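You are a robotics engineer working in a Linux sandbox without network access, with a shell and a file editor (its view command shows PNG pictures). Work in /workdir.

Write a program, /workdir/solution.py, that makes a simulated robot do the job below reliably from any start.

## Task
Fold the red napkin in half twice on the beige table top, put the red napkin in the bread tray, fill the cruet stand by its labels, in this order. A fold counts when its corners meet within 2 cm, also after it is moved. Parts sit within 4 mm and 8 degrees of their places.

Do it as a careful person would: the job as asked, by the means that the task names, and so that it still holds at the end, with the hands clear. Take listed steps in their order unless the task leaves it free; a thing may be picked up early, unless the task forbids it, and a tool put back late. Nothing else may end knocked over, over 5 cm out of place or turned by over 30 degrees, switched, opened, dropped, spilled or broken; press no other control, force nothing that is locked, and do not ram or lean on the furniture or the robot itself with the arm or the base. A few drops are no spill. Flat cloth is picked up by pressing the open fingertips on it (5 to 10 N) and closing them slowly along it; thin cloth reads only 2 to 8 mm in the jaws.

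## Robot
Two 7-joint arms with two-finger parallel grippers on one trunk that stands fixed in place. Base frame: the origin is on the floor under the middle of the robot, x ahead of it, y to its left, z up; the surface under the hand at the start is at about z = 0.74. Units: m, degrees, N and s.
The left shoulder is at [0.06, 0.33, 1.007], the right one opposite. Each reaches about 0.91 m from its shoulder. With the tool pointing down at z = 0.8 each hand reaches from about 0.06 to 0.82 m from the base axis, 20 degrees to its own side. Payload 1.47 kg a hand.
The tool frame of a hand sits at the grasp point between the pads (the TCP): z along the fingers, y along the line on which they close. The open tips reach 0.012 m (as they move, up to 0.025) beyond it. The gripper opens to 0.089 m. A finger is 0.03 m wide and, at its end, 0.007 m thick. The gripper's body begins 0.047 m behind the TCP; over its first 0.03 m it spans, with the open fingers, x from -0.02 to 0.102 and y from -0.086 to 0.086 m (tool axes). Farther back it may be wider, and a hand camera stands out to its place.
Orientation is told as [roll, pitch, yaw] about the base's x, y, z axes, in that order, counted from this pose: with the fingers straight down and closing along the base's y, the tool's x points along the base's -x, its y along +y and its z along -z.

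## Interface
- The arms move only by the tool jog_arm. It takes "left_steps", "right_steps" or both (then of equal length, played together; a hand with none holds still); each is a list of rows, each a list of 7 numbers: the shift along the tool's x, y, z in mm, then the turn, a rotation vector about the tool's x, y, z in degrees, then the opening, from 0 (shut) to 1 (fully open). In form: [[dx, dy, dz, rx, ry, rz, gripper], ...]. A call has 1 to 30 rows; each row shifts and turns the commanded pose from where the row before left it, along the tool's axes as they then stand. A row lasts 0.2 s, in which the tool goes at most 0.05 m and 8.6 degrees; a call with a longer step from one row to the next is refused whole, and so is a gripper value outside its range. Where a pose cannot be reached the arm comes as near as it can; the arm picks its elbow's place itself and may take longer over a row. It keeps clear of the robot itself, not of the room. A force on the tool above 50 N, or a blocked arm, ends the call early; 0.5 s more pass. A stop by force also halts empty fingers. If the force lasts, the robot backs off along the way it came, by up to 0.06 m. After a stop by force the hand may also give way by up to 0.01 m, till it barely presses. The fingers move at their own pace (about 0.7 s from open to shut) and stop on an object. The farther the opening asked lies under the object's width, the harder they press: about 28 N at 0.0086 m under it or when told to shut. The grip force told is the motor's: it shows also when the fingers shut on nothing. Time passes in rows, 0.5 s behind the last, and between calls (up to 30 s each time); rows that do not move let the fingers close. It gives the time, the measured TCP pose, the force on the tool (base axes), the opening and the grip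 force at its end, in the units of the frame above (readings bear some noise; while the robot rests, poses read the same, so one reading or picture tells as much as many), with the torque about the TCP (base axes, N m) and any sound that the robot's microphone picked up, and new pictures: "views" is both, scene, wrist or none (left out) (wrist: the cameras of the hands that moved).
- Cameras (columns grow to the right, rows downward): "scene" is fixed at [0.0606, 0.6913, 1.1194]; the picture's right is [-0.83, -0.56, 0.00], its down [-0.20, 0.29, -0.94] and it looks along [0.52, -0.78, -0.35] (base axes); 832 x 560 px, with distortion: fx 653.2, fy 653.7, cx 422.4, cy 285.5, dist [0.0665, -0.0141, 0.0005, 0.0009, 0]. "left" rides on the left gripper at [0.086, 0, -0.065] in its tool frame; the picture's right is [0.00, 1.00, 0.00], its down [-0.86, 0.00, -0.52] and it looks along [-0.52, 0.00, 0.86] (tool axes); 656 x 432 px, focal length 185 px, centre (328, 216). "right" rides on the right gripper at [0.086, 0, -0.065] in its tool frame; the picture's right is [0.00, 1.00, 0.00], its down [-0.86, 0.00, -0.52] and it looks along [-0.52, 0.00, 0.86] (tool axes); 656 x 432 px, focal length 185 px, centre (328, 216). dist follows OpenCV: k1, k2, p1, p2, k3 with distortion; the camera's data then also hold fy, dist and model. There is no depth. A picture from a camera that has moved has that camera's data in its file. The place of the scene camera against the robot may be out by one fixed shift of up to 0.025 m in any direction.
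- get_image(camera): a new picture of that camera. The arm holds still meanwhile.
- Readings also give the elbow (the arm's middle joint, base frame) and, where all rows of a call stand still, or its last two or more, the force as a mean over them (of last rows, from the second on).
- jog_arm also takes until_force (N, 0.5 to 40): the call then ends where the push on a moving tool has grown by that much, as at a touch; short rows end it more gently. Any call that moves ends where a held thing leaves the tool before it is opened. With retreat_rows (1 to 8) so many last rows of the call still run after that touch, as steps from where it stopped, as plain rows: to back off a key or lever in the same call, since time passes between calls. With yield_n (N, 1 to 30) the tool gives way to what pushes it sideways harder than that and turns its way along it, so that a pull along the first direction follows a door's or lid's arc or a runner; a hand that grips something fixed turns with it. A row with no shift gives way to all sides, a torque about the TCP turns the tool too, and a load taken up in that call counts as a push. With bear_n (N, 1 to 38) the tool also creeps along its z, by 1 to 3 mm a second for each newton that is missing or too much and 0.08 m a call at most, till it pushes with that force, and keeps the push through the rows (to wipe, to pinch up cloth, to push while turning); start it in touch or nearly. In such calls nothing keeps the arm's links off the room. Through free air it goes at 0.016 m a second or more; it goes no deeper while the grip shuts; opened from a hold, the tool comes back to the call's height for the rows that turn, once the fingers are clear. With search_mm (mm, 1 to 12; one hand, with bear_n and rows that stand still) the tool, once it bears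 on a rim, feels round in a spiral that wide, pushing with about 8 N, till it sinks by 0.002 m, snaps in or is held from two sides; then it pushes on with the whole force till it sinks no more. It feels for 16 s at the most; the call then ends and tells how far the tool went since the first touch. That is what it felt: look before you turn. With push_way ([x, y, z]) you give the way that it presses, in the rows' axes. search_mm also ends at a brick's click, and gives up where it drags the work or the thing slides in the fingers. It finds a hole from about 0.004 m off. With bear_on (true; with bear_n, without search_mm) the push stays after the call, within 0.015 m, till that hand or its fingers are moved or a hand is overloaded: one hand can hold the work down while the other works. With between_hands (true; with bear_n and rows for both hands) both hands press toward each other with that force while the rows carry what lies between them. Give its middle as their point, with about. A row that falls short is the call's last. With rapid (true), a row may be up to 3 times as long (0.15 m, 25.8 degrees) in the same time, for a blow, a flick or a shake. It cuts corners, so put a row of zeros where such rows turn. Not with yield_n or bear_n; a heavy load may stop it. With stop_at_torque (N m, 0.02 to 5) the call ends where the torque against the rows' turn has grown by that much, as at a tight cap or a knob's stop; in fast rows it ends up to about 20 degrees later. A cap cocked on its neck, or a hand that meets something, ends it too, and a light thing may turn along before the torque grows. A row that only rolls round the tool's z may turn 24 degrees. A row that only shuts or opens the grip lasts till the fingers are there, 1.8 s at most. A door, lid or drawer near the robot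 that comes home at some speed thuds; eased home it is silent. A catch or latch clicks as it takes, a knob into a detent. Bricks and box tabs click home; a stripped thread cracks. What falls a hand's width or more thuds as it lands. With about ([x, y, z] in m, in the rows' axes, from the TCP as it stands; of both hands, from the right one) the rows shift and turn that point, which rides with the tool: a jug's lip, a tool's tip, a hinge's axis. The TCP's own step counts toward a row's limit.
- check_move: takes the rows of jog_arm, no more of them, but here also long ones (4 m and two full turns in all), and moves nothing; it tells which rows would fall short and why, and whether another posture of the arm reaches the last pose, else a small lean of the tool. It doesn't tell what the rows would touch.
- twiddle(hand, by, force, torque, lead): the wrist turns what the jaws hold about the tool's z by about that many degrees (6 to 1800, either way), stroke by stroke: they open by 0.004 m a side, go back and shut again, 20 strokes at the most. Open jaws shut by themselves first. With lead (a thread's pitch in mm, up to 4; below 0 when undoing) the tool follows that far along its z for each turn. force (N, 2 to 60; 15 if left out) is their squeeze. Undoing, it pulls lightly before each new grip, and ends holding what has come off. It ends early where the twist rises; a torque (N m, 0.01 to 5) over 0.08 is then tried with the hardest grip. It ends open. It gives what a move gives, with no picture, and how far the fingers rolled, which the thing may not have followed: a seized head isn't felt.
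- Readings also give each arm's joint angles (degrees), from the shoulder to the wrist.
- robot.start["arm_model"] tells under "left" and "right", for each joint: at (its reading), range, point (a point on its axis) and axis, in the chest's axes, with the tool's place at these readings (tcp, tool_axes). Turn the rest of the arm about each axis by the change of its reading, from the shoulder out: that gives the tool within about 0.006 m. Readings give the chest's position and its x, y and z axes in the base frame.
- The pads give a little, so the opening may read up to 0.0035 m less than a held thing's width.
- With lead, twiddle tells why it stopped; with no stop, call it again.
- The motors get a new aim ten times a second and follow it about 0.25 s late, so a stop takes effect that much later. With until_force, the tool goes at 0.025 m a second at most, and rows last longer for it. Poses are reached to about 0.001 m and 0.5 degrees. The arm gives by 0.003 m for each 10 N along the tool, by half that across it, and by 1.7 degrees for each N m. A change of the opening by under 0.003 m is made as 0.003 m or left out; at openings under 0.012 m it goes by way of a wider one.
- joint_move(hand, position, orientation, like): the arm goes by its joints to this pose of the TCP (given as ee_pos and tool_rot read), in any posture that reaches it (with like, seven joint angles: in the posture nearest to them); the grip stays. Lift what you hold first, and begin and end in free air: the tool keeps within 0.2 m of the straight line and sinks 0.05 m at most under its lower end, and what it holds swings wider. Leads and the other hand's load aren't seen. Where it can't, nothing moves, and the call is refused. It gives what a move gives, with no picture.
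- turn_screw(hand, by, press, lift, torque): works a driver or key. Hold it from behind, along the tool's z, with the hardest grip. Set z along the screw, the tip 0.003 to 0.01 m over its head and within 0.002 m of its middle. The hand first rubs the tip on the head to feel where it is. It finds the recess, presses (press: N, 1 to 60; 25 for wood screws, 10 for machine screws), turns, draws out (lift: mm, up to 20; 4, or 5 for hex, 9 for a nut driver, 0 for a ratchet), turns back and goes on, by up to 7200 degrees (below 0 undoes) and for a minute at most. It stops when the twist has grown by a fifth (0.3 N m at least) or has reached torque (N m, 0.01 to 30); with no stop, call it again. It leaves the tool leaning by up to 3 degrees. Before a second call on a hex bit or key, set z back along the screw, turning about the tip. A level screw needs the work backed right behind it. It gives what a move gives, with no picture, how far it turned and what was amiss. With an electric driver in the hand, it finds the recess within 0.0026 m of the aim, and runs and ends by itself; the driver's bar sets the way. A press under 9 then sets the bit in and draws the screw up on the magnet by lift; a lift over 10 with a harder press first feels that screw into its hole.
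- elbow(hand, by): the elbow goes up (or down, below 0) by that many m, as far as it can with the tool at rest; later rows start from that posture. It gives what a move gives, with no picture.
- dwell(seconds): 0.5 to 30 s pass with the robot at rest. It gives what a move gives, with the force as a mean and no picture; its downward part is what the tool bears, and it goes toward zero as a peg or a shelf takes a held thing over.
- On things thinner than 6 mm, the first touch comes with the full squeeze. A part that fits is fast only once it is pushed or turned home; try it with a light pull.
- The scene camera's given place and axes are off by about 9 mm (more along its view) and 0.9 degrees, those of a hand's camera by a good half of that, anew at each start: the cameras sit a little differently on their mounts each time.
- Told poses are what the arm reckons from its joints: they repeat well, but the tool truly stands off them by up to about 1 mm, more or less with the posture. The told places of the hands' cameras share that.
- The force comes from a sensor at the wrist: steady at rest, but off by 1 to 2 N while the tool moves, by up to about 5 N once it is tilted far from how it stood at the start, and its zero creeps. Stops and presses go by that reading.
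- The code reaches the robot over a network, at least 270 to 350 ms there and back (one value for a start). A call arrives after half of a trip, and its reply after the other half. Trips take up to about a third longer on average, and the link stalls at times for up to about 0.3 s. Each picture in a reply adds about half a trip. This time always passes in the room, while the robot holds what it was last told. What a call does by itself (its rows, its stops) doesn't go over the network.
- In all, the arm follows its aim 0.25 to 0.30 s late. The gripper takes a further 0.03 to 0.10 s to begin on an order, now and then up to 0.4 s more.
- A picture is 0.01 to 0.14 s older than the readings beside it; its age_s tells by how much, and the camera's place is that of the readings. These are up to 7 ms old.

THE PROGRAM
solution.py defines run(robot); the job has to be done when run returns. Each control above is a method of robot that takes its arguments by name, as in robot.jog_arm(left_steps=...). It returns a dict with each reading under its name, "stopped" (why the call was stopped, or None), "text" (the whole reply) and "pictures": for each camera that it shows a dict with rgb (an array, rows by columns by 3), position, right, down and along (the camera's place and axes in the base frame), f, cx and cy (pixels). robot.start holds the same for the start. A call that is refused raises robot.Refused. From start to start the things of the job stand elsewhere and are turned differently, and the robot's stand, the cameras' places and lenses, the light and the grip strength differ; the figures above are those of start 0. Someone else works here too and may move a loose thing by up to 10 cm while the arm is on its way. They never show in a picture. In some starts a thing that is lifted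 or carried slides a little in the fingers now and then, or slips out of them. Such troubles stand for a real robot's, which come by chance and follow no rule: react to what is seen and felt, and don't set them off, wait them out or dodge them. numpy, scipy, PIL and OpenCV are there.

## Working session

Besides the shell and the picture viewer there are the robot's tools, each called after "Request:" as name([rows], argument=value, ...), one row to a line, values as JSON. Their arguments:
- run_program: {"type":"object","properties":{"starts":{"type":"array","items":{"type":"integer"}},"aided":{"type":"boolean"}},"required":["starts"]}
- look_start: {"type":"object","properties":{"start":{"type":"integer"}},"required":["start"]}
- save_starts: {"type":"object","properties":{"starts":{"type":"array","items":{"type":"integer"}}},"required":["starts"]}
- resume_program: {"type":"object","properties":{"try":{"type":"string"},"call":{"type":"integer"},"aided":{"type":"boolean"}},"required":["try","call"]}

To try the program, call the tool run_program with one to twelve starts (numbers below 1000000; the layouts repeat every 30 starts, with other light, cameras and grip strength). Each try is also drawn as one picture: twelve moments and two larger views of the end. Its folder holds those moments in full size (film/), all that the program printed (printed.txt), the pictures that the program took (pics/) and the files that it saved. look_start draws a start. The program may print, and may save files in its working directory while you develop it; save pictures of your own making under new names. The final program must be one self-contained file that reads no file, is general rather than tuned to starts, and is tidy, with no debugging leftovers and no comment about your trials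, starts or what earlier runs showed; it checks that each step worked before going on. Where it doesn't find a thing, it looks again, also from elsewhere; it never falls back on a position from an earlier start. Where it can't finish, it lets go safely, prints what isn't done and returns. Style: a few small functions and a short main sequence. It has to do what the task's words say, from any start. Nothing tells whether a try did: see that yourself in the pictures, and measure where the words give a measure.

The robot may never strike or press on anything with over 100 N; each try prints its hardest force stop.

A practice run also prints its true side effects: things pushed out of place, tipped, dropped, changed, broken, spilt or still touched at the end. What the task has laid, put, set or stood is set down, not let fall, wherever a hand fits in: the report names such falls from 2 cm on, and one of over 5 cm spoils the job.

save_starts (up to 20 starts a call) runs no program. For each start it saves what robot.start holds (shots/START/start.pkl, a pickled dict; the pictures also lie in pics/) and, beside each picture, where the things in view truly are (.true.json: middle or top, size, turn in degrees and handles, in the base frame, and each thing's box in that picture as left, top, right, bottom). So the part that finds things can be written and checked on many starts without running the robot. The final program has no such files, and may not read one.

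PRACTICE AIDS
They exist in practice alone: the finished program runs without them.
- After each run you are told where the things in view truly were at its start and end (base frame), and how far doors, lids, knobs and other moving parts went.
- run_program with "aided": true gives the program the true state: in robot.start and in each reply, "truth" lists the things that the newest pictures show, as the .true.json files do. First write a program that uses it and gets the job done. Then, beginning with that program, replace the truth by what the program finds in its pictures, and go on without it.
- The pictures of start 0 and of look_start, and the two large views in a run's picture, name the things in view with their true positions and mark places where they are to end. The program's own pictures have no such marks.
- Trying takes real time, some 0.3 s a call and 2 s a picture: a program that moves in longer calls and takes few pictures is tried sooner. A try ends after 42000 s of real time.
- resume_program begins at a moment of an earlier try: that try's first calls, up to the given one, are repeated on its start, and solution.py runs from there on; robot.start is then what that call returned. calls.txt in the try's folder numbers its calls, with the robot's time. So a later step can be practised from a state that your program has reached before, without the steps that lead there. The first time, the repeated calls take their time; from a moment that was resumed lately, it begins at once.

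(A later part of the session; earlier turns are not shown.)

```bash
cd /workdir; cat src/f_cloth.py
```

```text
# ---------------------------------------------------------------- handling cloth
# A hold is (offset, spin, lean): a hand's place, spin and lean along the line that the hands share.

PINCH_WIDTH, PINCH_Z = 0.04, 0.767
STILL, LEFT_SHOULDER, CHANCE = vec(0, 0), vec(0.06, 0.33), np.random.default_rng(0)


def hold_poses(rig, holds, place, z, line):
    return {hand: rig.arms[hand].in_reach(vec(place + offset * heading(line), z, line + spin, lean * heading(line)))
            for hand, (offset, spin, lean) in holds.items()}


def widened(holds, by):
    return {hand: (offset + by / 2 * np.sign(offset), spin, lean) for hand, (offset, spin, lean) in holds.items()}


def hand_spin(arm, at, axis, turn, goal):
    """A spin along this axis that leaves the wrist room to turn on by turn on its way to goal."""
    outward = bearing(np.array([at, goal]) - arm.shoulder[:2])
    spins = wrap(axis + vec(0, 180), outward[0])
    strain = np.maximum(np.abs(spins - outward[0]), np.abs(spins + turn - outward[1]))
    return spins[(np.maximum(strain, 160) - arm.sign * np.sin(np.radians(spins + turn))).argmin()]


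def room_to_pinch(scene, pose, stroke=STILL):
    """Whether both fingertips would rest on the table there, not too near the robot and clear of all else."""
    on_table = abs(tool_axes(pose)[2, 1]) < 0.08 and pose[0] > scene.table[0] - 0.36 and pose[1] < scene.table[1] + 0.345
    if not on_table or pose[0] < 0.24 or norm(pose[:2] - LEFT_SHOULDER) < 0.243:
        return False
    places = pose[:3] + np.array([vec(STILL, -0.005), vec(stroke, -0.005)])
    return room_for(*hand_balls(places, tool_axes(pose), PINCH_WIDTH), scene.obstacles()).min() > 0.003


def hands_apart(poses):
    (left, radii), (right, _) = (hand_balls(pose[:3], tool_axes(pose), PINCH_WIDTH) for pose in poses.values())
    return (norm(left[:, None] - right) - radii[:, None] - radii).min() > 0.02


def touch_down(rig, poses, opening):
    """Bring the fingertips from above to just over the table; rises again if something is in the way."""
    stopped = rig.move({hand: [dict(to=pose + (0, 0, 0.08, 0, 0, 0), opening=opening), dict(to=pose, rows=3)]
                        for hand, pose in poses.items()}, step=0.048)
    if stopped:
        rig.move({hand: dict(by=(0, 0, 0.06)) for hand in poses})
    return not stopped


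def pinch(rig, poses, outward=STILL, force=7, layers=None):
    """Pinch up the cloth at each hand's pose and lift it a little; lets go again unless all hands hold some.

    At an edge that faces outward the inner finger stands still, so that the rest of the cloth stays put.
    Where several layers have to be caught, layers gives the hand and the least and most that its jaws then read.
    """
    if not touch_down(rig, poses, PINCH_WIDTH):
        return False
    for _ in range(3):
        if (gap := max(map(rig.width, poses))) > 0.015:
            rig.opening.update(dict.fromkeys(poses, gap))
            shut = dict(opening=0, by=vec(outward * (0.003 - gap / 2), 0), rows=gap / (0.004 if outward.any() else 0.007))
            rig.move({hand: [dict(rows=5), shut] for hand in poses}, bear_n=force)
    rig.move({hand: dict(by=(0, 0, 0.02)) for hand in poses})
    peek(rig, 'pinched', *(layers[:1] if layers else []))
    if holds_cloth(rig, poses) and (layers is None or layers[1] < rig.width(layers[0]) < layers[2]):
        return True
    rig.move({hand: dict(z=pose[2] + 0.004) for hand, pose in poses.items()})
    let_go(rig, poses, outward, PINCH_WIDTH + 0.005)
    return False


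def holds_cloth(rig, hands):
    return all(0.0006 < rig.width(hand) < 0.02 for hand in hands)


def let_go(rig, hands, way=None, opening=PINCH_WIDTH):
    """Open the fingers and rise. Given a way, one finger holds the cloth down and the other strokes it flat that way."""
    if way is None:
        rig.move({hand: dict(opening=opening, rows=3) for hand in hands})
    else:
        stroke = dict(opening=opening, by=vec(way * (opening / 2 - 0.002), -1.3 * opening ** 2), rows=opening / 0.006)
        rig.move({hand: [dict(rows=5), stroke] for hand in hands}, bear_n=7)
    rig.move({hand: dict(by=(0, 0, 0.07), rows=3) for hand in hands})


def graze(rig, hand, pose, shift):
    """Draw the top layer along with the shut fingertips, which stay at the pose's height, just off the table."""
    rig.move({hand: [dict(to=pose, by=(0, 0, 0.035), opening=0.004), dict(rows=1), dict(to=pose, by=(0, 0, 0.008))]})
    rig.move({hand: [dict(to=pose, rows=2), dict(rows=2)]})
    log('  GRAZE', hand, 'dz', round(1000 * (rig.pose(hand)[2] - pose[2]), 1), 'F', rig.reading[hand + '_wrist_force'], pose.round(3))
    rig.move({hand: [dict(by=vec(shift, 0), rows=norm(shift) / 0.006), dict(rows=2), dict(by=(0, 0, 0.04), rows=2)]})


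def draw_taut(rig, holds, line, longest):
    """Part the hands until the hanging cloth is taut between them; returns the holds for that width."""
    def span():
        return norm(rig.pose("left")[:2] - rig.pose("right")[:2])

    rig.move({"right": dict(by=vec((span() - longest) * heading(line), 0))}, until_force=2.5, step=0.002)
    log('  taut', round(2 * holds["left"][0], 4), round(span(), 4), round(longest, 4))
    return widened(holds, span() - 0.003 - 2 * holds["left"][0])


def carry(rig, holds, stops):
    """Take the held cloth through (place, height, line, rows) stops."""
    poses = [(hold_poses(rig, holds, place, z, line), rows) for place, z, line, rows in stops]
    return rig.move({hand: [dict(to=pose[hand], rows=rows) for pose, rows in poses] for hand in holds}, step=0.048)


def hoist(rig, holds, lines, place, z):
    """Lift the held cloth clear and bring it to hang over a place, turning it from one line to the other."""
    here = np.mean([rig.pose(hand)[:2] for hand in holds], 0)
    carry(rig, holds, [(here + share * (place - here), z - 0.1 * (1 - share) * (z > 1), np.interp(share, (0, 1), lines), 3)
                       for share in (0.1, 0.6, 1, 1)])
    peek(rig, 'hang', 'scene')


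def lay(rig, holds, lines, end, side, length):
    """Lift cloth that will hang by this length and lay it down as far as end.

    The hands move to the right of their line, or with side -1 to its left.
    """
    way, touch, line = side * heading(lines[1] - 90), TABLE_Z + 0.002 + length, lines[1]
    start, low = end - (length - 0.01) * way, PINCH_Z + 0.002
    hoist(rig, holds, lines, start - 0.03 * way, touch + 0.03)
    carry(rig, holds, [(start + 0.02 * way, touch - 0.012, line, 3), (end - 0.015 * way, low + 0.016, line, length / 0.026),
                       (end, low, line, 2)])
    peek(rig, 'laid')


# ---------------------------------------------------------------- spreading the napkin

def hem_spots(napkin, first, last, way, depth=0.021):
    """Choices of (place, outward) for pinching near both ends of a straight stretch of outline, and the way inward."""
    along = unit(napkin.at(last) - napkin.at(first))
    inward = depth * way * left_of(along)
    return [[(napkin.at(end + side * way * slide) + inward, -side * along) for slide in (7, 14, 21, 28)]
            for end, side in ((first, 1), (last, -1))], inward


def lifting_pairs(napkin, free_side, turn):
    """Pairs of places that may be neighbouring corners, as (merit, choices, inward or None).

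    What hung lowest, towards free_side, is the surest; with turn, the right edge comes first.
    """
    angles, free = napkin.angles(12), free_side * (napkin.outline - napkin.outline.mean(0))[:, 0]
    for pair in map(list, itertools.combinations(napkin.tips(), 2)):
        tips = napkin.outline[pair]
        outward = [unit(napkin.at(tip) - (napkin.at(tip - 12) + napkin.at(tip + 12)) / 2) for tip in pair]
        merit = (np.interp(norm(tips[0] - tips[1]), (0, SIDE, 0.34, 0.5), (0, 0.48, 0.48, 0)) + 2 * free[pair].max()
                 - 0.0015 * np.maximum(angles[pair] - 90, 0).sum())
        yield (merit - (napkin.area > 0.7),
               [[(tip - depth * out, out) for depth in (0.019, 0.03, 0.045)] for tip, out in zip(tips, outward)], None)
    for tip, way in itertools.product(napkin.tips(), (-1, 1) if free_side else ()):
        count = napkin.straight_run(tip, way)
        pair = [tip, min((tip + way * np.arange(max(count - 20, 0), count + 1)) % len(angles), key=lambda i: angles[i])]
        length, blunt = norm(napkin.at(pair[0]) - napkin.at(pair[1])), np.minimum(np.abs(angles[pair] - 90), 60)
        if length > 0.17:
            yield (0.3 + 1.5 * length + np.sort(free[pair]) @ (0.3, 2) - blunt @ (0.002, 0.001), *hem_spots(napkin, *pair, way))
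    if napkin.area > 0.85:
        ends, flaws = norm(napkin.corners()[:, None] - napkin.outline).argmin(1), napkin.flaws()
        for side, liking in enumerate((0.03 if turn else -0.007, 0.008 * free_side, -0.1, -0.008 * free_side)):
            yield 2 + liking - flaws[side], *hem_spots(napkin, *ends[[side, side - 3]], 1)


def plan_pinches(rig, scene, choices):
    """Poses for both hands at the first free choices, the line between them, and the holds along it."""
    spots = [next(((at, out) for at, out in end if room_to_pinch(scene, vec(at, PINCH_Z, bearing(out), 0, 0))), None)
             for end in choices]
    if None in spots:
        return None
    spots.sort(key=lambda spot: -spot[0] @ (0.2, 1))
    across = spots[0][0] - spots[1][0]
    line, poses, holds = wrap(bearing(across), 90), {}, {}
    for (hand, arm), (at, out) in zip(rig.arms.items(), spots):
        turn, offset = wrap(90 * arm.sign - bearing(out), 90 - line), arm.sign * (norm(across) / 2 + 0.003)
        spin = hand_spin(arm, at, bearing(out), turn, scene.spread + (-0.15, offset))
        poses[hand], holds[hand] = arm.in_reach(vec(at, PINCH_Z, spin, 0, 0)), (offset, spin + turn - 90, 0)
    if all(room_to_pinch(scene, pose) for pose in poses.values()) and hands_apart(poses):
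        if hands_apart(hold_poses(rig, holds, scene.spread, 1, 90)):
            return poses, line, holds
    return None


def lay_out(rig, scene, holds, line, free_side):
    """Lay the napkin, held by a hem, flat with its free edge far from the robot (1) or near it (-1)."""
    lay(rig, holds, (line, 90), scene.spread - (0.124 * free_side, 0), -free_side, SIDE - 0.02)
    let_go(rig, holds, vec(-free_side, 0))
    return free_side


def shake_out(rig, scene, poses, line, holds, inward):
    """Lift the napkin by two places, let it hang and lay it out; returns the side of its free edge."""
    log('pair', inward is not None, False, poses['left'].round(2), poses['right'].round(2))
    if not pinch(rig, poses, STILL if inward is None else -unit(inward)):
        return None
    if inward is not None:
        return lay_out(rig, scene, holds, line, np.sign(heading(line - 90) @ inward))
    middle = scene.spread
    carry(rig, widened(holds, 0.04), [(middle + (0, 0.04), 1.0, 90, 1)])
    rig.move({"right": dict(to=vec(middle[0], rig.pose("left")[1] - 0.37))}, until_force=2.5)
    span = min(rig.pose("left")[1] - rig.pose("right")[1] - 0.01, 0.3)
    lay(rig, widened(holds, span - 2 * holds["left"][0]), (90, 90), middle - (0.11, 0), -1, 0.25)
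    let_go(rig, holds)
    return 1


def draw_out(rig, scene, pose, length=0.24):
    """Lift the napkin with the left hand alone, to hang by about this length, and lay it in the open."""
    rig.rest("right")
    if pinch(rig, {"left": pose}):
        lay(rig, {"left": (0, pose[3] - 90, 0)}, (90, 90), scene.spread + (-0.07, 0.03), -1, length)
        let_go(rig, ["left"])
    gather(rig, scene.spread)
    return 1


def fetch(rig, scene, napkin):
    """Draw out a napkin that two hands cannot get at."""
    log('pair F F')
    spots = napkin.outline[::5] + 0.025 * left_of(unit(np.roll(napkin.outline, -3, 0) - np.roll(napkin.outline, 3, 0)))[::5]
    for spot, spin in itertools.product(sorted(spots, key=lambda spot: norm(spot - scene.spread + (0.1, -0.1))), (0, 45, -45, 90)):
        if room_to_pinch(scene, vec(spot, PINCH_Z, spin, 0, 0)):
            if room_to_pinch(scene, pose := rig.arms["left"].in_reach(vec(spot, PINCH_Z, spin, 0, 0))):
                return draw_out(rig, scene, pose)
    raise Failed("the napkin cannot be reached")


def smooth(rig, scene, napkin):
    """Stroke crumpled corners flat, outwards; tells whether there were any."""
    square, stroked = napkin.square(), False
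    for corner, missing in zip(square, napkin.missing()):
        out = unit(corner - square.mean(0))
        hand, start = HANDS[int(out[1] < 0)], corner - max(0.06, 2 * missing + 0.02) * out
        arm = rig.arms[hand]
        pose = arm.in_reach(vec(start, PINCH_Z, wrap(bearing(out) + 90, bearing(start - arm.shoulder[:2]), 180), 0, 0))
        if 0.008 < missing < 0.04 and room_to_pinch(scene, pose, 0.055 * out):
            log('SMOOTH', hand, round(missing, 3), pose.round(2))
            if touch_down(rig, {hand: pose}, 0.004):
                let_go(rig, [hand], out, 0.075)
            rig.move({hand: dict(to=lookouts(rig, scene.spread)[hand], opening=OPEN)})
            stroked = True
    return stroked


def spread(rig, scene, facing):
    """Work the napkin open until it lies flat. If it is folded, facing is the way that its top layer's free edge faces."""
    free_side, best, flawed = 0, 0, 0
    for k in range(ROUNDS):
        released = np.array([rig.pose(hand)[:2] for hand in HANDS])
        napkin = look(rig, scene, str(k))
        if napkin.area > 0.85 and not napkin.is_flat() and smooth(rig, scene, napkin):
            napkin = look(rig, scene, str(k) + 's')
        if napkin.is_flat():
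            return napkin
        stuck, best = napkin.area < min(best + 0.03, 0.8), max(best, napkin.area)
        flawed += napkin.area > 0.85

        def liking(pair):
            again = all(norm(released - choices[0][0]).min() < 0.045 for choices in pair[1])
            return pair[0] + 0.08 * stuck * CHANCE.normal() - 0.3 * (again and napkin.area < 0.8)

        pairs = sorted(lifting_pairs(napkin, free_side, flawed % 3 == 0), key=liking, reverse=True)
        if facing is not None:
            ends = [(napkin.outline @ (facing + side * left_of(facing))).argmax() for side in (-1, 1)]
            pairs, facing = [(0, *hem_spots(napkin, *ends, 1, 0.04))] + pairs, None
        plan = next(((*plan, inward) for _, choices, inward in pairs if (plan := plan_pinches(rig, scene, choices))), None)
        free_side = (shake_out(rig, scene, *plan) if plan else fetch(rig, scene, napkin)) or free_side
    raise Failed("the napkin does not lie flat")


# ---------------------------------------------------------------- folding the napkin

FOLD_LINE, SECOND_FOLD_AT = 25, (-0.245, 0.155)
FLAP, HEM_MARGINS = 0.036, {"left": 0.006, "right": 0.007}
LANDING = [(0.19, 0.14, 2), (0.14, 0.125, 2), (0.085, 0.085, 3), (0.015, 0.02, 5), (0, 0.006, 2)]


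def hem_place(table, way):
    """Where the middle of the hems is to lie, facing this way, for the doubled napkin to be on the table and in reach."""
    return table + ((-0.194, min(0.27, 0.343 - table[1])) if way[1] > 0 else (-0.139, 0.12))


def edge_holds(rig, ends, depth, goal_line, inset=0.014, leans=(0, 0)):
    """Poses, line and holds for the hands near both ends of an edge (given anticlockwise), this deep inside it."""
    left, right = sorted(ends, key=lambda end: -end @ (0.2, 1))
    line, holds = wrap(bearing(left - right), 90), {}
    for (hand, arm), end, lean in zip(rig.arms.items(), (left, right), leans):
        spin = hand_spin(arm, end, line, goal_line - line, end)
        holds[hand] = (arm.sign * (norm(left - right) / 2 - inset), spin - line, lean)
    place = ends.mean(0) + depth * left_of(unit(ends[1] - ends[0]))
    return hold_poses(rig, holds, place, PINCH_Z, line), line, holds


def free_corners(rig, place, way):
    """The two corners that lie ahead of the hands, each as its own hand sees it."""
    found = []
    for hand in HANDS:
        napkin = Napkin([rig.look(hand)], place)
        sideways = unit(rig.pose(hand)[:2] - place)
        found.append(napkin.corner(way + sideways, (napkin.outline - place) @ way > 0.045))
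    return np.array(found)


def line_up(rig, holds, place, line, side):
    """Lower the held hem by steps, following the hem under it as that shifts; returns the place and line it ends at.

    The upper hem is to end a little short of the lower one, so that a finger can later catch both.
    """
    for height in (0.02, 0.01):
        carry(rig, holds, [(place, PINCH_Z + height, line, 5)])
        way, rig.robot.tag = side * heading(line - 90), f'laid{height}'
        left, right = (overhang(rig.look(hand), place + (offset - 0.015 * np.sign(offset)) * heading(line)
                                + (FLAP + HEM_MARGINS[hand]) * way, way) for hand, (offset, _, _) in holds.items())
        log('  overhang', round(left, 4), round(right, 4), place, round(line, 2)); nap('lineup')
        place, line = place + (left + right) / 2 * way, line - side * np.degrees((left - right) / SIDE)
    carry(rig, holds, [(place, PINCH_Z + 0.004, line, 3)])
    return place, line


def first_fold(rig, scene, napkin):
    """Lift the napkin by a hem, lay its lower half down, and set the held corners on the free ones.

    Returns the way that the hems then face, or None if the napkin is still unfolded.
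    """
    for ends in napkin.corners()[[[3, 0], [1, 2], [0, 1]]]:
        poses, line, holds = edge_holds(rig, ends, 0.024, FOLD_LINE)
        if all(room_to_pinch(scene, pose) for pose in poses.values()):
            break
    outward = -left_of(unit(ends[1] - ends[0]))
    log('pair', True, False, poses['left'].round(2), poses['right'].round(2))
    if not pinch(rig, poses, outward):
        return None
    side = np.sign(heading(line - 90) @ outward)
    way = side * heading(FOLD_LINE - 90)
    hem = hem_place(scene.table, way)
    for _ in range(2):
        hoist(rig, holds, (line, FOLD_LINE), hem + 0.025 * way, PINCH_Z + SIDE)
        holds, line = draw_taut(rig, holds, FOLD_LINE, SIDE - 0.005), FOLD_LINE
        carry(rig, holds, [(hem - back * way, PINCH_Z + height, line, rows) for back, height, rows in
                           ((-0.01, 0.289, 2), (0.06, 0.267, 3), (0.2, 0.141, 7), (0.195, 0.108, 2), (0.14, 0.085, 4))])
        rig.robot.tag = 'half'
        targets = free_corners(rig, hem - 0.14 * way, way)
        log('targets', targets.round(3).tolist(), 'span', round(norm(targets[0] - targets[1]), 3), (targets - hem) @ way); nap('half')
        if holds_cloth(rig, holds) and -0.012 < norm(targets[0] - targets[1]) - SIDE < 0.02 and np.ptp(targets @ way) < 0.025:
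            break
    else:
        lay_out(rig, scene, holds, line, -side)
        return None
    line = wrap(bearing(targets[0] - targets[1]), FOLD_LINE)
    place = targets.mean(0) - (0.008 if way[1] > 0 else 0.0045) * heading(line) - (FLAP + 0.005) * side * heading(line - 90)
    place, line = line_up(rig, holds, place, line, side)
    peek(rig, 'laid', *holds)
    way = side * heading(line - 90)
    let_go(rig, holds, way)
    peek(rig, 'unironed', 'left')
    if touch_down(rig, hold_poses(rig, widened(holds, -0.022), place - 0.004 * way, PINCH_Z + 0.002, line), 0.004):
        let_go(rig, holds, way, 0.052)
    return way


def middle_line(napkin, hem_way):
    """Both ends of the line that halves the doubled napkin, square to its hem; the end at the hem comes last."""
    along, middle = heading(wrap(bearing(hem_way) + 90, 0, 180)), napkin.outline.mean(0)
    near, far = (napkin.crossings(middle + end * along, hem_way)[1] for end in (-0.11, 0.11))
    along = unit(far - near)
    hem_way = left_of(along) * np.sign(left_of(along) @ hem_way)
    hem = (napkin.outline - near)[(napkin.outline - near) @ hem_way > -0.04] @ along
    return napkin.crossings(near + ((hem.min() + hem.max()) / 2 + 0.006) * along, hem_way)


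def pinch_middle(rig, scene, hem_way, slack):
    """Pinch up both layers of the doubled napkin along their middle; returns the holds and their line.

    Returns None if the corners of the first fold do not meet, or if the lower layer is not caught.
    """
    hem_hand = HANDS[int(hem_way[1] < 0)]
    leans, skew = ((-13, 8), 0.002) if hem_hand == "left" else ((-3, 13), -0.0035)
    for _ in range(2):
        napkin = look(rig, scene, 'F1')
        if not 0.43 < napkin.area < 0.58:
            return None
        ends = middle_line(napkin, hem_way)
        hem_way = unit(ends[1] - ends[0])
        poses, line, holds = edge_holds(rig, ends, 0, bearing(hem_way) % 180, 0.019, leans)
        rig.move({hand: [dict(to=pose, by=(0, 0, 0.08)), dict(by=(0, 0, -0.04))] for hand, pose in poses.items()})
        rig.robot.tag = 'hover'
        view = rig.look(hem_hand)
        gaps = hem_gaps(view, ends.mean(0), hem_way); log('HEMGAPS', gaps); nap('hover')
        if (gaps > slack * vec(0.016, 0.012)).any():
            return None
        ends[1] += np.clip(overhang(view, ends[1], hem_way), -0.008, 0.008) * hem_way
        poses, line, holds = edge_holds(rig, ends + np.outer((-skew, skew), heading(line - 90)), 0, line, 0.019, leans)
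        log('MID', hem_hand, ends.round(4).tolist(), {h: p.round(4).tolist() for h, p in poses.items()})
        if pinch(rig, poses, STILL, 10, (hem_hand, 0.0021 / slack, 0.005)):
            return holds, line
    return None


def second_fold(rig, scene, holds, line):
    """Lift the doubled napkin, held along its middle, so that its halves hang together, and lay them down.

    Returns the place of the fold and the way that the open end faces.
    """
    along, end = heading(line - 90), scene.table + SECOND_FOLD_AT
    rig.move({hand: dict(by=(0, 0, 0.025)) for hand in holds}); peek(rig, 'mid', *holds)
    hoist(rig, holds, (line, line), end + 0.21 * along, PINCH_Z + 0.17)
    carry(rig, holds, [(end + ahead * along, PINCH_Z + height, line, rows) for ahead, height, rows in LANDING])
    peek(rig, 'layA', 'left')
    let_go(rig, holds, opening=0.03)
    return end, along


def inspect(rig, scene, middle, ways, z=TABLE_Z + 0.003):
    """Look closely with the left hand at the folded napkin's open corner; returns the napkin and its corners' gap."""
    for height in (0.82, 0.85, 0.89):
        pose = rig.arms["left"].in_reach(vec(middle + (0.015, 0.1) @ ways, height, bearing(ways[0]), 0, 0))
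        if room_for(*hand_balls(pose[:3], tool_axes(pose), OPEN), scene.obstacles()) > 0.008:
            break
    rig.move({"left": [dict(to=pose, z=0.9, opening=OPEN), dict(to=pose)]})
    rig.robot.tag = 'inspect'
    view = rig.look("left")
    rig.move({"left": dict(z=0.9)})
    napkin = Napkin([view], middle, z)
    gap = corner_gap(view, napkin, ways, z); log('GAP', round(gap, 4)); nap('inspect')
    return napkin, gap if 0.22 < napkin.area < 0.34 else SIDE / 2


# ---------------------------------------------------------------- putting the napkin in the tray

def slide(rig, start, end, turn):
    """Press on the napkin's middle, and slide and turn it on the table."""
    arm = rig.arms["left"]
    spin = bearing(start - arm.shoulder[:2]) + 45 - turn / 2
    if touch_down(rig, {"left": arm.in_reach(vec(start, PINCH_Z - 0.002, spin, 0, 0))}, 0.08):
        rig.move({"left": [dict(rows=5), dict(by=vec(end - start, 0), spin=spin + turn)]}, step=0.015, bear_n=6)
        rig.move({"left": dict(by=(0, 0, 0.07), rows=3)})


def put_in_tray(rig, scene, napkin, open_way):
    """Draw the folded napkin by its second fold over the tray's rim, so that its corners stay on each other."""
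    way, corners = heading(scene.tray[2] - 90), napkin.corners()
    facing = max(left_of(unit(corners - np.roll(corners, -1, 0))), key=lambda out: -out @ open_way)
    slide(rig, corners.mean(0), scene.tray[:2] - 0.25 * way, wrap(bearing(way) - bearing(facing)))
    holds = {"left": (0, 0, 0)}
    for depth, least in VAR['tray']:
        rig.move({"left": dict(to=vec(scene.tray[:2] - 0.2 * way, 0.98, 0, 0, 0), opening=OPEN)})
        rig.robot.tag = 'slid'
        views = [rig.look("left")]
        napkin = Napkin(views, scene.tray[:2] - 0.25 * way); nap('slid')
        tray, fit = find_tray(views, scene.tray, (0.02, 0.02, 9))
        log('tray', scene.tray, tray, fit, 'DEPTH', depth)
        if fit > 0.4:
            scene.tray = tray
        ends = np.array([napkin.corner(way + side * left_of(way)) for side in (-1, 1)])
        line = bearing(ends[1] - ends[0])
        grip = max(napkin.crossings(ends.mean(0), way), key=lambda end: end @ way) - depth * way
        if pinch(rig, hold_poses(rig, holds, grip, PINCH_Z + 0.003, line), heading(line - 90), 10, ("left", least, 0.02)):
            break
    else:
        return False
    middle, line, high = scene.tray[:2], scene.tray[2], PINCH_Z + 0.08
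    carry(rig, holds, [(middle - 0.15 * way, high, line, 5), (middle - 0.06 * way, high, line, 6)])
    peek(rig, 'over', 'scene')
    carry(rig, holds, [(middle + 0.02 * way, PINCH_Z + 0.04, line, 6), (middle + 0.07 * way, PINCH_Z + 0.02, line, 4),
                       (middle + 0.07 * way, PINCH_Z + 0.01, line, 2)])
    peek(rig, 'laid', *holds)
    let_go(rig, holds, opening=0.03)
    return True
```

```bash
cd /workdir; cat src/d_napkin.py src/dev.py w/x7.py
```

```text
# ---------------------------------------------------------------- seeing the napkin

SIDE = 0.32


def spread_place(table):
    """Where the napkin is spread: on the table's near left quarter, and nearer its edge if the table is far off."""
    return table + (np.interp(table[0], (0.66, 0.71), (-0.175, -0.198)), 0.17)


def redness(view):
    return view.tones @ np.float32([1, -2, 1])


def cloth_box(views, table):
    """A list with the box round the napkin, if it is in sight."""
    try:
        centre, size, turn = cv2.minAreaRect(np.float32(Napkin(views, table + (-0.15, 0.05)).outline))
    except Failed:
        return []
    return [box(vec(centre, TABLE_Z), vec(size, 0.12) / 2, turn * UP)]


class Napkin:
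    """The napkin's outline where all views agree on it, anticlockwise with a point every 2 mm."""

    def __init__(self, views, middle, z=TABLE_Z + 0.002):
        cells = grid(*[np.arange(-0.3, 0.3, 0.001)] * 2) + middle
        points = np.c_[cells, np.full(len(cells), z)]
        seen = np.array([view.sees(points) for view in views])
        red = np.array([view.sample(redness(view), points) for view in views]) > 0.25
        mask = ((red | ~seen).all(0) & seen.any(0)).reshape(600, 600).astype(np.uint8)
        mask = cv2.morphologyEx(mask, cv2.MORPH_OPEN, np.ones((3, 3)))
        contours = cv2.findContours(mask, cv2.RETR_EXTERNAL, cv2.CHAIN_APPROX_NONE)[0]
        contour = max(contours, key=cv2.contourArea, default=np.zeros((1, 1, 2), np.int32))
        self.area = cv2.contourArea(contour) * 1e-6 / SIDE ** 2
        if self.area < 0.08:
            raise Failed("the napkin is not in sight")
        line = gaussian_filter1d(cells[0] + 0.001 * contour[:, 0, ::-1], 1.5, axis=0, mode="wrap")
        run = np.r_[0, np.cumsum(norm(np.diff(line, axis=0)))]
        self.outline = np.stack([np.interp(np.arange(0, run[-1], 0.002), run, part) for part in line.T], 1)

    def at(self, index):
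        return self.outline[index % len(self.outline)]

    def angles(self, span):
        """The inner angle at every point of the outline, measured over span points each way."""
        ahead, back = (np.roll(self.outline, shift, 0) - self.outline for shift in (-span, span))
        return (bearing(back) - bearing(ahead)) % 360

    def tips(self):
        angles = self.angles(12)
        return np.flatnonzero((angles == minimum_filter1d(angles, 31, mode="wrap")) & (angles < 135))

    def straight_run(self, tip, way):
        """For how many points the outline runs nearly straight on from a tip."""
        points = self.at(tip + way * np.arange(166)) - self.at(tip)
        bulge = np.tril(np.abs(left_of(unit(points)) @ points.T)).max(1)
        return int(np.argmax(np.r_[bulge > 0.004 + 0.03 * norm(points), True])) - 1

    def corner(self, way, among=True):
        """The outermost corner in a direction, where the two edges that lead to it cross."""
        index = np.where(among, self.outline @ way, -np.inf).argmax()
        lines = [(self.at(index + side * np.arange(4, 11)).mean(0), self.at(index + side * np.arange(11, 18)).mean(0))
                 for side in (-1, 1)]
        normals = np.array([left_of(unit(b - a)) for a, b in lines])
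        crossing = np.linalg.lstsq(normals, [n @ a for n, (a, b) in zip(normals, lines)])[0]
        return crossing if norm(crossing - self.at(index)) < 0.008 else self.at(index)

    def corners(self):
        """The four outermost corners, anticlockwise from the near right one."""
        turn = wrap(cv2.minAreaRect(np.float32(1000 * self.outline))[2], 0, 90)
        return np.array([self.corner(way) for way in heading(turn + vec(-135, -45, 45, 135))])

    def crossings(self, point, way):
        """Where a line through the napkin crosses its outline."""
        off, along = np.abs((self.outline - point) @ left_of(way)), (self.outline - self.outline.mean(0)) @ way
        ends = self.outline[[np.where(side * along > 0, off, 1).argmin() for side in (-1, 1)]]
        return point + np.outer((ends - point) @ way, way)

    def square(self):
        """Where the four corners belong, going by the middles of the edges."""
        corners, normals, levels = self.corners(), [], []
        for a, b in zip(corners, np.roll(corners, -1, 0)):
            ends = self.outline[norm(self.outline - (a + np.outer([0.25, 0.75], b - a))[:, None]).argmin(1)]
            normals.append(left_of(unit(ends[1] - ends[0])))
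            levels.append(normals[-1] @ ends[0])
        return np.array([np.linalg.lstsq([normals[i - 1], normals[i]], [levels[i - 1], levels[i]])[0] for i in range(4)])

    def missing(self):
        """How much of each corner is crumpled or tucked away."""
        return norm(self.square()[:, None] - self.outline).min(1)

    def flaws(self):
        """How much the right, far, left and near edges lack, in length and at their corners."""
        missing = self.missing()
        return np.maximum(missing, np.roll(missing, -1)) + np.maximum(0.312 - side_lengths(self.corners()), 0)

    def is_flat(self):
        return self.area > 0.9 and self.flaws().max() < 0.0125


def side_lengths(corners):
    return norm(np.roll(corners, -1, 0) - corners)


def overhang(view, point, way):
    """By how much the cloth on the table reaches beyond a point in this direction, within 2 cm."""
    offsets = grid(np.linspace(-0.015, 0.015, 7), np.linspace(-0.02, 0.02, 81))
    red = view.sample(redness(view), at_height(point + offsets @ [left_of(way), way], TABLE_Z + 0.002)) > 0.25
    return np.median(np.where(red, offsets[:, 1], -0.02).reshape(7, -1).max(1))


def top_edge(view, corner, along, inward, z=TABLE_Z + 0.003):
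    """How far inside a corner the top layer's edge runs, going by the innermost sharp line in the cloth."""
    insets, run = np.arange(-0.006, 0.058, 0.0004), np.arange(0, 0.03, 0.0006)
    offsets = insets[:, None] + np.linspace(-0.2, 0.2, 11)[:, None, None] * run
    points = corner + (0.016 + run[:, None]) * along + offsets[..., None] * inward
    shade = view.sample(np.log(view.rgb[..., 0] + 20), at_height(points, z)).mean(-1)
    sharp = np.abs(gaussian_filter1d(shade, 1.6) - gaussian_filter1d(shade, 3.2)).max(0)
    return max(insets[(sharp == maximum_filter1d(sharp, 11)) & (sharp > 0.01) & (insets < 0.053)], default=0)


def hem_gaps(view, middle, hem_way):
    """By how much the upper hem of the doubled napkin falls short of the lower one, at its near and its far end."""
    napkin, along = Napkin([view], middle), heading(wrap(bearing(hem_way) + 90, 0, 180))
    return vec([top_edge(view, napkin.corner(hem_way + 0.5 * end), -end, -hem_way) for end in (-along, along)])


def corner_gap(view, napkin, ways, z):
    """How far apart the corners lie that show where the folded napkin's two open sides, facing these ways, meet."""
    tips = napkin.outline[(napkin.outline @ (ways + 0.35 * ways[::-1]).T).argmax(0)]
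    outer = (tips @ ways.T).max(0) @ ways
    top = outer - sum(top_edge(view, outer, -along, -out, z) * out for out, along in (ways, ways[::-1]))
    corners = np.vstack([tips, top])
    log('  corners', ((corners - outer) @ ways.T * 1000).round().tolist(), 'size', np.ptp(napkin.outline @ ways.T, axis=0), round(napkin.area, 3))
    return norm(corners[:, None] - corners).max()


def lookouts(rig, middle):
    return {hand: arm.in_reach(vec(middle + (0, 0.1 * arm.sign), 1.03, 90 * arm.sign, 0, 0)) for hand, arm in rig.arms.items()}


def gather(rig, middle):
    """Bring both hands, from wherever they are, over the napkin's place."""
    rig.travel_both(lookouts(rig, middle))


def look_at_napkin(rig, middle):
    """See the napkin from above with both hands; an elbow that has wandered is set square again."""
    poses = lookouts(rig, middle)
    rig.move({hand: dict(to=pose, opening=OPEN) for hand, pose in poses.items()})
    for hand in HANDS:
        if abs(rig.joints(hand)[2]) > 35:
            log('  ELBOW', hand, rig.joints(hand).round())
            rig.travel(hand, poses[hand])
    return Napkin([rig.look(hand) for hand in HANDS], middle)


# ================================================================ DEV
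import os, re, pickle, time, traceback
np.set_printoptions(precision=3, suppress=True, linewidth=170)
START = int(re.findall(r'start(\d+)', os.getcwd())[-1]) if 'start' in os.getcwd() else -1
TRUTH = {}
_log = open('log.txt', 'a') if START >= 0 else None
_t0 = time.time()
def log(*a):
    if _log: _log.write(' '.join(map(str, a)) + '\n'); _log.flush()
class Spy:
    def __init__(s, robot):
        s.r = robot; s.start = robot.start; s.Refused = robot.Refused; s.n = 0; s.calls = 0; s.last = robot.start; s.tag = ''; s.take(robot.start); s.rig = None
    def take(s, o):
        tr = o.get('truth')
        if tr:
            for t in (tr['things'] if isinstance(tr, dict) else tr): TRUTH[t['name']] = t
        if 'left_ee_pos' in o: s.last = o
    def __getattr__(s, name):
        def f(**kw):
            s.calls += 1
            try: o = getattr(s.r, name)(**kw)
            except s.Refused as e:
                log('REFUSED', name, str(e)[:200]); raise
            s.take(o)
            if o.get('stopped'): log(f'  #{s.calls} t{o.get("time")} STOP', o['stopped'][:90])
            if name != 'get_image':
                m = re.findall(r'(?:sound|heard|thud|click)[^\n]*', o.get('text', ''))
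                if m: log(f'  #{s.calls} SOUND', m)
            for h, p in (o.get('pictures') or {}).items():
                pickle.dump(dict(pic=p, truth=dict(TRUTH), last={k: v for k, v in s.last.items() if k not in ('pictures', 'arm_model')},
                                 shift=s.rig.mounts.get(h) if s.rig else None), open(f'shot_{s.calls:03d}_{h}_{s.tag}.pkl', 'wb'))
            return o
        return f
def say(rig, hand, tag=''):
    o = rig.reading
    log(f"#{rig.robot.calls} t{o['time']} wall{time.time()-_t0:.0f} {tag} {hand}", rig.pose(hand), 'q', rig.joints(hand).round(), 'F', o[hand + '_wrist_force'], 'w', o[hand + '_grip_width'])
def devrig(robot):
    spy = Spy(robot); rig = Rig(spy); spy.rig = rig; return rig
def nap(tag=''):
    n = TRUTH.get('red napkin')
    if n:
        c = np.array(n['own_corners']); d = np.sort([norm(a - b) for a, b in itertools.combinations(c, 2)])
        log('  NAP', tag, n['own_corners'], 'top', n['top_z'], 'mm', (1000 * d).round().astype(int))
def peek(rig, tag, *cams):
    rig.robot.tag = tag
    for c in cams: rig.picture(c)
    for h in HANDS: say(rig, h, tag)
    if cams: nap(tag)
ROUNDS = 20
TRY = int(re.findall(r'runs/(\d+)', os.getcwd())[-1]) if 'runs' in os.getcwd() else 0
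NM = dict(salt='salt cellar', pepper='pepper pot', oil='oil cruet', vinegar='vinegar cruet', herbs='herb shaker')
def err(n, p):
    t = TRUTH.get(NM.get(n, 'cruet stand'))
    return f"err {((vec(p)[:2] - t['centre'][:2]) * 1000).round(1)} tilt {t['tilt']} z {t['foot_top_z']}" if t else ''
def compare(sc):
    if TRUTH: log('  cmp', ' '.join(f"{n}:{1000 * norm(sc.cruets[n][:2] - TRUTH[NM[n]]['centre'][:2]):.0f}" if n in sc.cruets else n + ':MISSING' for n in NM if NM[n] in TRUTH), [n for n in NM if TRUTH.get(NM[n], {}).get('tilt', 0) > 10])
def look(rig, scene, tag):
    rig.robot.tag = 'look' + tag; n = look_at_napkin(rig, scene.spread)
    log('ROUND', tag, 'call', rig.robot.calls, 'area', round(n.area, 3), side_lengths(n.corners()), n.missing(), 't', rig.reading['time'], 'wall', round(time.time() - _t0)); nap()
    if time.time() - _t0 > WALL and tag[0] != 'F': raise Failed('wall cap')
    return n
VAR = dict(iron=0, opening=.04, strict=1); WALL = 1e9
LAB=[0,1,2,3]; CNT=dict(n=0,f=0,t=0); CAP=6000
def truth(): return np.array(TRUTH['red napkin']['own_corners'])[LAB]
def spread_mm(): c=truth(); return 1000*norm(c[:,None]-c).max()
def timecap():
    if time.time()-_t0>CAP: raise Failed('wall cap')
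_fc=free_corners
def free_corners(rig,place,way):
    r=_fc(rig,place,way); c=np.array(TRUTH['red napkin']['own_corners']); o=np.argsort(c[:,2]); T,B=(sorted(p,key=lambda i:c[i,0]) for p in (o[2:],o[:2]))
    LAB[:]=[T[1],B[1],B[0],T[0]]; return r
def state(tag,ways,*more): log('ST',tag,round(spread_mm()),repr((truth()@np.block([[ways.T,np.zeros((2,1))],[0,0,1]])*1000).round().tolist()),*more)
def touch(rig,at,z,tag):
    pose=rig.arms['left'].in_reach(vec(at,z+FINGERTIP+.004,rig.pose('left')[3],0,0))
    rig.move({'left':[dict(to=pose,by=(0,0,.04),opening=.004),dict(to=pose)]}); rig.move({'left':dict(rows=9)},bear_n=2.5)
    log('TOUCH',tag,round(1000*(rig.pose('left')[2]-pose[2]+.004),1),rig.reading['left_wrist_force']); rig.move({'left':dict(by=(0,0,.05))})
def fix_hem(rig,hem):
    along=heading(wrap(bearing(hem)+90,0,180)); ways=np.array([along,hem])
    for hand,t,b,e in (('left',0,1,1),('right',3,2,-1)):
        for _ in range(2):
            rig.robot.tag='hem'; rig.picture(hand); c=truth()[:,:2]; d=c[b]-c[t]-.004*hem
            if not .008<norm(d)<.09: break
            state('hem0',ways); h=(1.5,2.5,.5)[(START+CNT['f'])%3]; CNT['f']+=1; d=unit(d)*min(norm(d),.045)
            graze(rig,hand,rig.arms[hand].in_reach(vec(c[t]-.018*hem-.02*e*along,TABLE_Z+h/1000+FINGERTIP,rig.pose(hand)[3],0,0)),d)
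            rig.picture(hand); state('hem1',ways,'G',h,(ways@d*1000).round().tolist(),t)
def close_look(rig,sc,ways,tag):
    middle=truth()[1:3,:2].mean(0)-.078*ways.sum(0)
    for height in (.82,.85,.89):
        pose=rig.arms['left'].in_reach(vec(middle+(.015,.1)@ways,height,bearing(ways[0]),0,0))
        if room_for(*hand_balls(pose[:3],tool_axes(pose),.03),sc.obstacles())>.008: break
    far=norm(rig.pose('left')[:2]-pose[:2])>.11
    rig.move({'left':[dict(to=pose,z=max(pose[2],.87),opening=.004)]*int(far)+[dict(to=pose,opening=.004)]})
    rig.robot.tag='close'+tag; rig.picture('left')
def pin_poses(rig,top,D,way,h,floor):
    arm=rig.arms['left']; spin=wrap(bearing(way)+90,bearing(top-arm.shoulder[:2])+45,180); out=[]
    for g in np.linspace(D+.005,.014,max(1,int((D-.009)/.0045))+1):
        p=vec(0,0,0,spin,-np.degrees(np.arcsin(h/(g+.007)))*way); R=tool_axes(p)
        p[:3]=vec(top+D*way,floor)-R@vec(0,np.sign(R[:2,1]@way)*(g/2+.007),FINGERTIP-1.3*g*g); out.append((p,g))
    return out
KINDS=[('G',4.5),('P',4),('G',3),('G',6),('P',2.5),('G',1.5),('P',5.5)]
def nudges(rig,sc,ways,floor,tag,most,least=1):
    close_look(rig,sc,ways,tag); state(tag,ways)
    for i in range(most):
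        timecap(); c=truth()[:,:2]@ways.T; low=c[1:]
        goal=vec(low[:,0].max()-.007,(low[:,1].max()+low[:,1].min())/2); d=goal-c[0]
        if spread_mm()>95 or (norm(d)<.008 and i>=least): break
        if norm(d)<.008: d=vec(-.012,0)
        d=unit(d)*min(norm(d),.035); kind,h=KINDS[(START+CNT['n'])%7]; CNT['n']+=1; D=low[:,0].max()-c[0,0]
        if kind=='P':
            ps=pin_poses(rig,(c[0]-(0,.02))@ways,min(D,.045),ways[0],h/1000,floor) if D>.0135 else None
            if ps and rig.arms['left'].inverse(np.array([p for p,g in ps]),0)[1].all() and min(room_for(*hand_balls(p[:3],tool_axes(p),g),sc.obstacles()[:0]+[o for o in sc.obstacles() if norm(o[0][:2]-sc.tray[:2])>.01]) for p,g in ps)>.008:
                p,g=ps[0]; rig.move({'left':[dict(to=p,by=(0,0,.045),opening=g),dict(to=p,by=(0,0,.004),rows=2)]})
                rig.move({'left':[dict(rows=6)]+[dict(by=q[:3]-o[:3],spin=q[3],lean=q[4:],opening=g) for (o,_),(q,g) in zip(ps,ps[1:])]+[dict(rows=2)]},bear_n=4)
                log('  PIN dz',round(1000*(rig.pose('left')[2]-ps[-1][0][2]),1),rig.reading['left_wrist_force'],rig.reading['left_moment'],rig.width('left'))
                rig.move({'left':dict(by=(0,0,.045),rows=2)}); d=vec(ps[0][1]-.014,0)
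            else: kind='G'
        if kind=='G':
            graze(rig,'left',rig.arms['left'].in_reach(vec((c[0]-(.022,.02))@ways,floor+h/1000+FINGERTIP,bearing(ways[0]),0,0)),d@ways)
        close_look(rig,sc,ways,tag); state('nudged',ways,kind,h,(d*1000).round().tolist(),tag)
GRIPS=[('along',.04,.011),('across',.04,-.002),('along',.03,.011),('along',.04,.006)]
def grip_fold(rig,sc,middle,way,grip,floor):
    global PINCH_WIDTH
    kind,width,depth=grip; holds={'left':(0,90*(kind=='along'),0)}
    for _ in range(2):
        rig.move({'left':dict(to=rig.arms['left'].in_reach(vec(middle+.05*way,.96,sc.tray[2]+holds['left'][1],0,0)),opening=OPEN)})
        rig.robot.tag='slid'; napkin=Napkin([rig.look('left')],middle,floor+.003)
        ends=np.array([napkin.corner(way+side*left_of(way)) for side in (-1,1)]); line=bearing(ends[1]-ends[0])
        at=max(napkin.crossings(ends.mean(0),way),key=lambda e:e@way)-depth*way
        PINCH_WIDTH=width
        ok=pinch(rig,hold_poses(rig,holds,at,PINCH_Z+.003+floor-TABLE_Z,line),heading(line-90)*(kind!='along'),10,('left',0,.02)); PINCH_WIDTH=.04
        if ok: return holds
        depth+=.006
    raise Failed('no grip')
def release(rig,holds,grip):
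    if grip[0]=='along' and CNT['t']%3: let_go(rig,holds,STILL,grip[1])
    else: let_go(rig,holds,opening=.03)
def into_tray(rig,sc,ways):
    way=heading(sc.tray[2]-90); middle=sc.tray[:2]; line=sc.tray[2]; grip=GRIPS[(START+CNT['t'])%4]; CNT['t']+=1
    holds=grip_fold(rig,sc,middle-.25*way,way,grip,TABLE_Z); state('gripped',ways,grip,rig.width('left'))
    high=PINCH_Z+(.07 if grip[0]=='along' else .08)
    carry(rig,holds,[(middle-.15*way,high,line,5),(middle-.06*way,high,line,6)]); peek(rig,'over','scene'); state('over',ways)
    carry(rig,holds,[(middle+.02*way,PINCH_Z+.04,line,6),(middle+.072*way,PINCH_Z+.02,line,4),(middle+.072*way,PINCH_Z+.01,line,2)])
    peek(rig,'laid','left'); state('laid',ways,'stroke',bool(CNT['t']%3)); release(rig,holds,grip)
def out_of_tray(rig,sc,ways):
    way=heading(sc.tray[2]-90); line=sc.tray[2]; end=sc.tray[:2]-.18*way; grip=GRIPS[0]
    holds=grip_fold(rig,sc,sc.tray[:2],way,grip,TABLE_Z+.004); state('grippedT',ways,grip,rig.width('left'))
    carry(rig,holds,[(sc.tray[:2]-.02*way,PINCH_Z+.15,line,6),(sc.tray[:2]-.08*way,PINCH_Z+.22,line,3),(end-.21*way,PINCH_Z+.19,line,8),(end-.21*way,PINCH_Z+.17,line,3)])
    peek(rig,'hang','scene'); state('hang',ways)
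    carry(rig,holds,[(end-a*way,PINCH_Z+h,line,r) for a,h,r in LANDING]); peek(rig,'laid','left'); state('laidout',ways); release(rig,holds,grip)
def cycle(rig,sc,facing):
    hem=first_fold(rig,sc,spread(rig,sc,facing))
    if hem is None: return None
    fix_hem(rig,hem)
    held=pinch_middle(rig,sc,hem,1.9)
    if not held: return hem
    fold,op=second_fold(rig,sc,*held); ways=np.array([op,left_of(op)*np.sign(left_of(op)@hem)])
    rig.move({h:dict(z=.9) for h in HANDS}); rig.rest('right')
    nudges(rig,sc,ways,TABLE_Z,'F2',3)
    if spread_mm()>70: gather(rig,sc.spread); return op
    touch(rig,fold+.2*op,TABLE_Z,'table')
    rig.move({'left':dict(to=vec(fold+.03*op,.97,0,0,0),opening=OPEN)}); rig.robot.tag='top'; views=[rig.look('left')]; corners=Napkin(views,fold+.08*op).corners()
    tray,fit=find_tray(views,sc.tray,(.02,.02,9)); log('tray',sc.tray,tray,fit)
    if fit>.4: sc.tray=tray
    way=heading(sc.tray[2]-90); facing=max(left_of(unit(corners-np.roll(corners,-1,0))),key=lambda out:-out@op)
    slide(rig,corners.mean(0),sc.tray[:2]-.25*way,wrap(bearing(way)-bearing(facing)))
    ways=ways@turned((sc.tray[2]+90-bearing(ways[0]))*UP)[:2,:2].T; rig.picture('left'); state('slid',ways)
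    while True:
        timecap(); into_tray(rig,sc,ways); nudges(rig,sc,ways,TABLE_Z+.004,'tray',4)
        if CNT['t']==1: touch(rig,sc.tray[:2]-.03*ways.sum(0),TABLE_Z+.004,'traycloth')
        if spread_mm()>80: take_out(rig,sc,ways); return None
        out_of_tray(rig,sc,ways); nudges(rig,sc,ways,TABLE_Z,'out',3)
        if spread_mm()>80: gather(rig,sc.spread); return ways[0]
def run(robot):
    global WALL
    rig=devrig(robot); spy=rig.robot; WALL=CAP-1200
    try:
        spy.tag='cal'; find_bearings(rig)
        sc=make_room(rig,survey(rig)); log('ROOM t',rig.reading['time']); gather(rig,sc.spread); facing=None
        for j in range(9): facing=cycle(rig,sc,facing)
    except Exception: log(traceback.format_exc())
```

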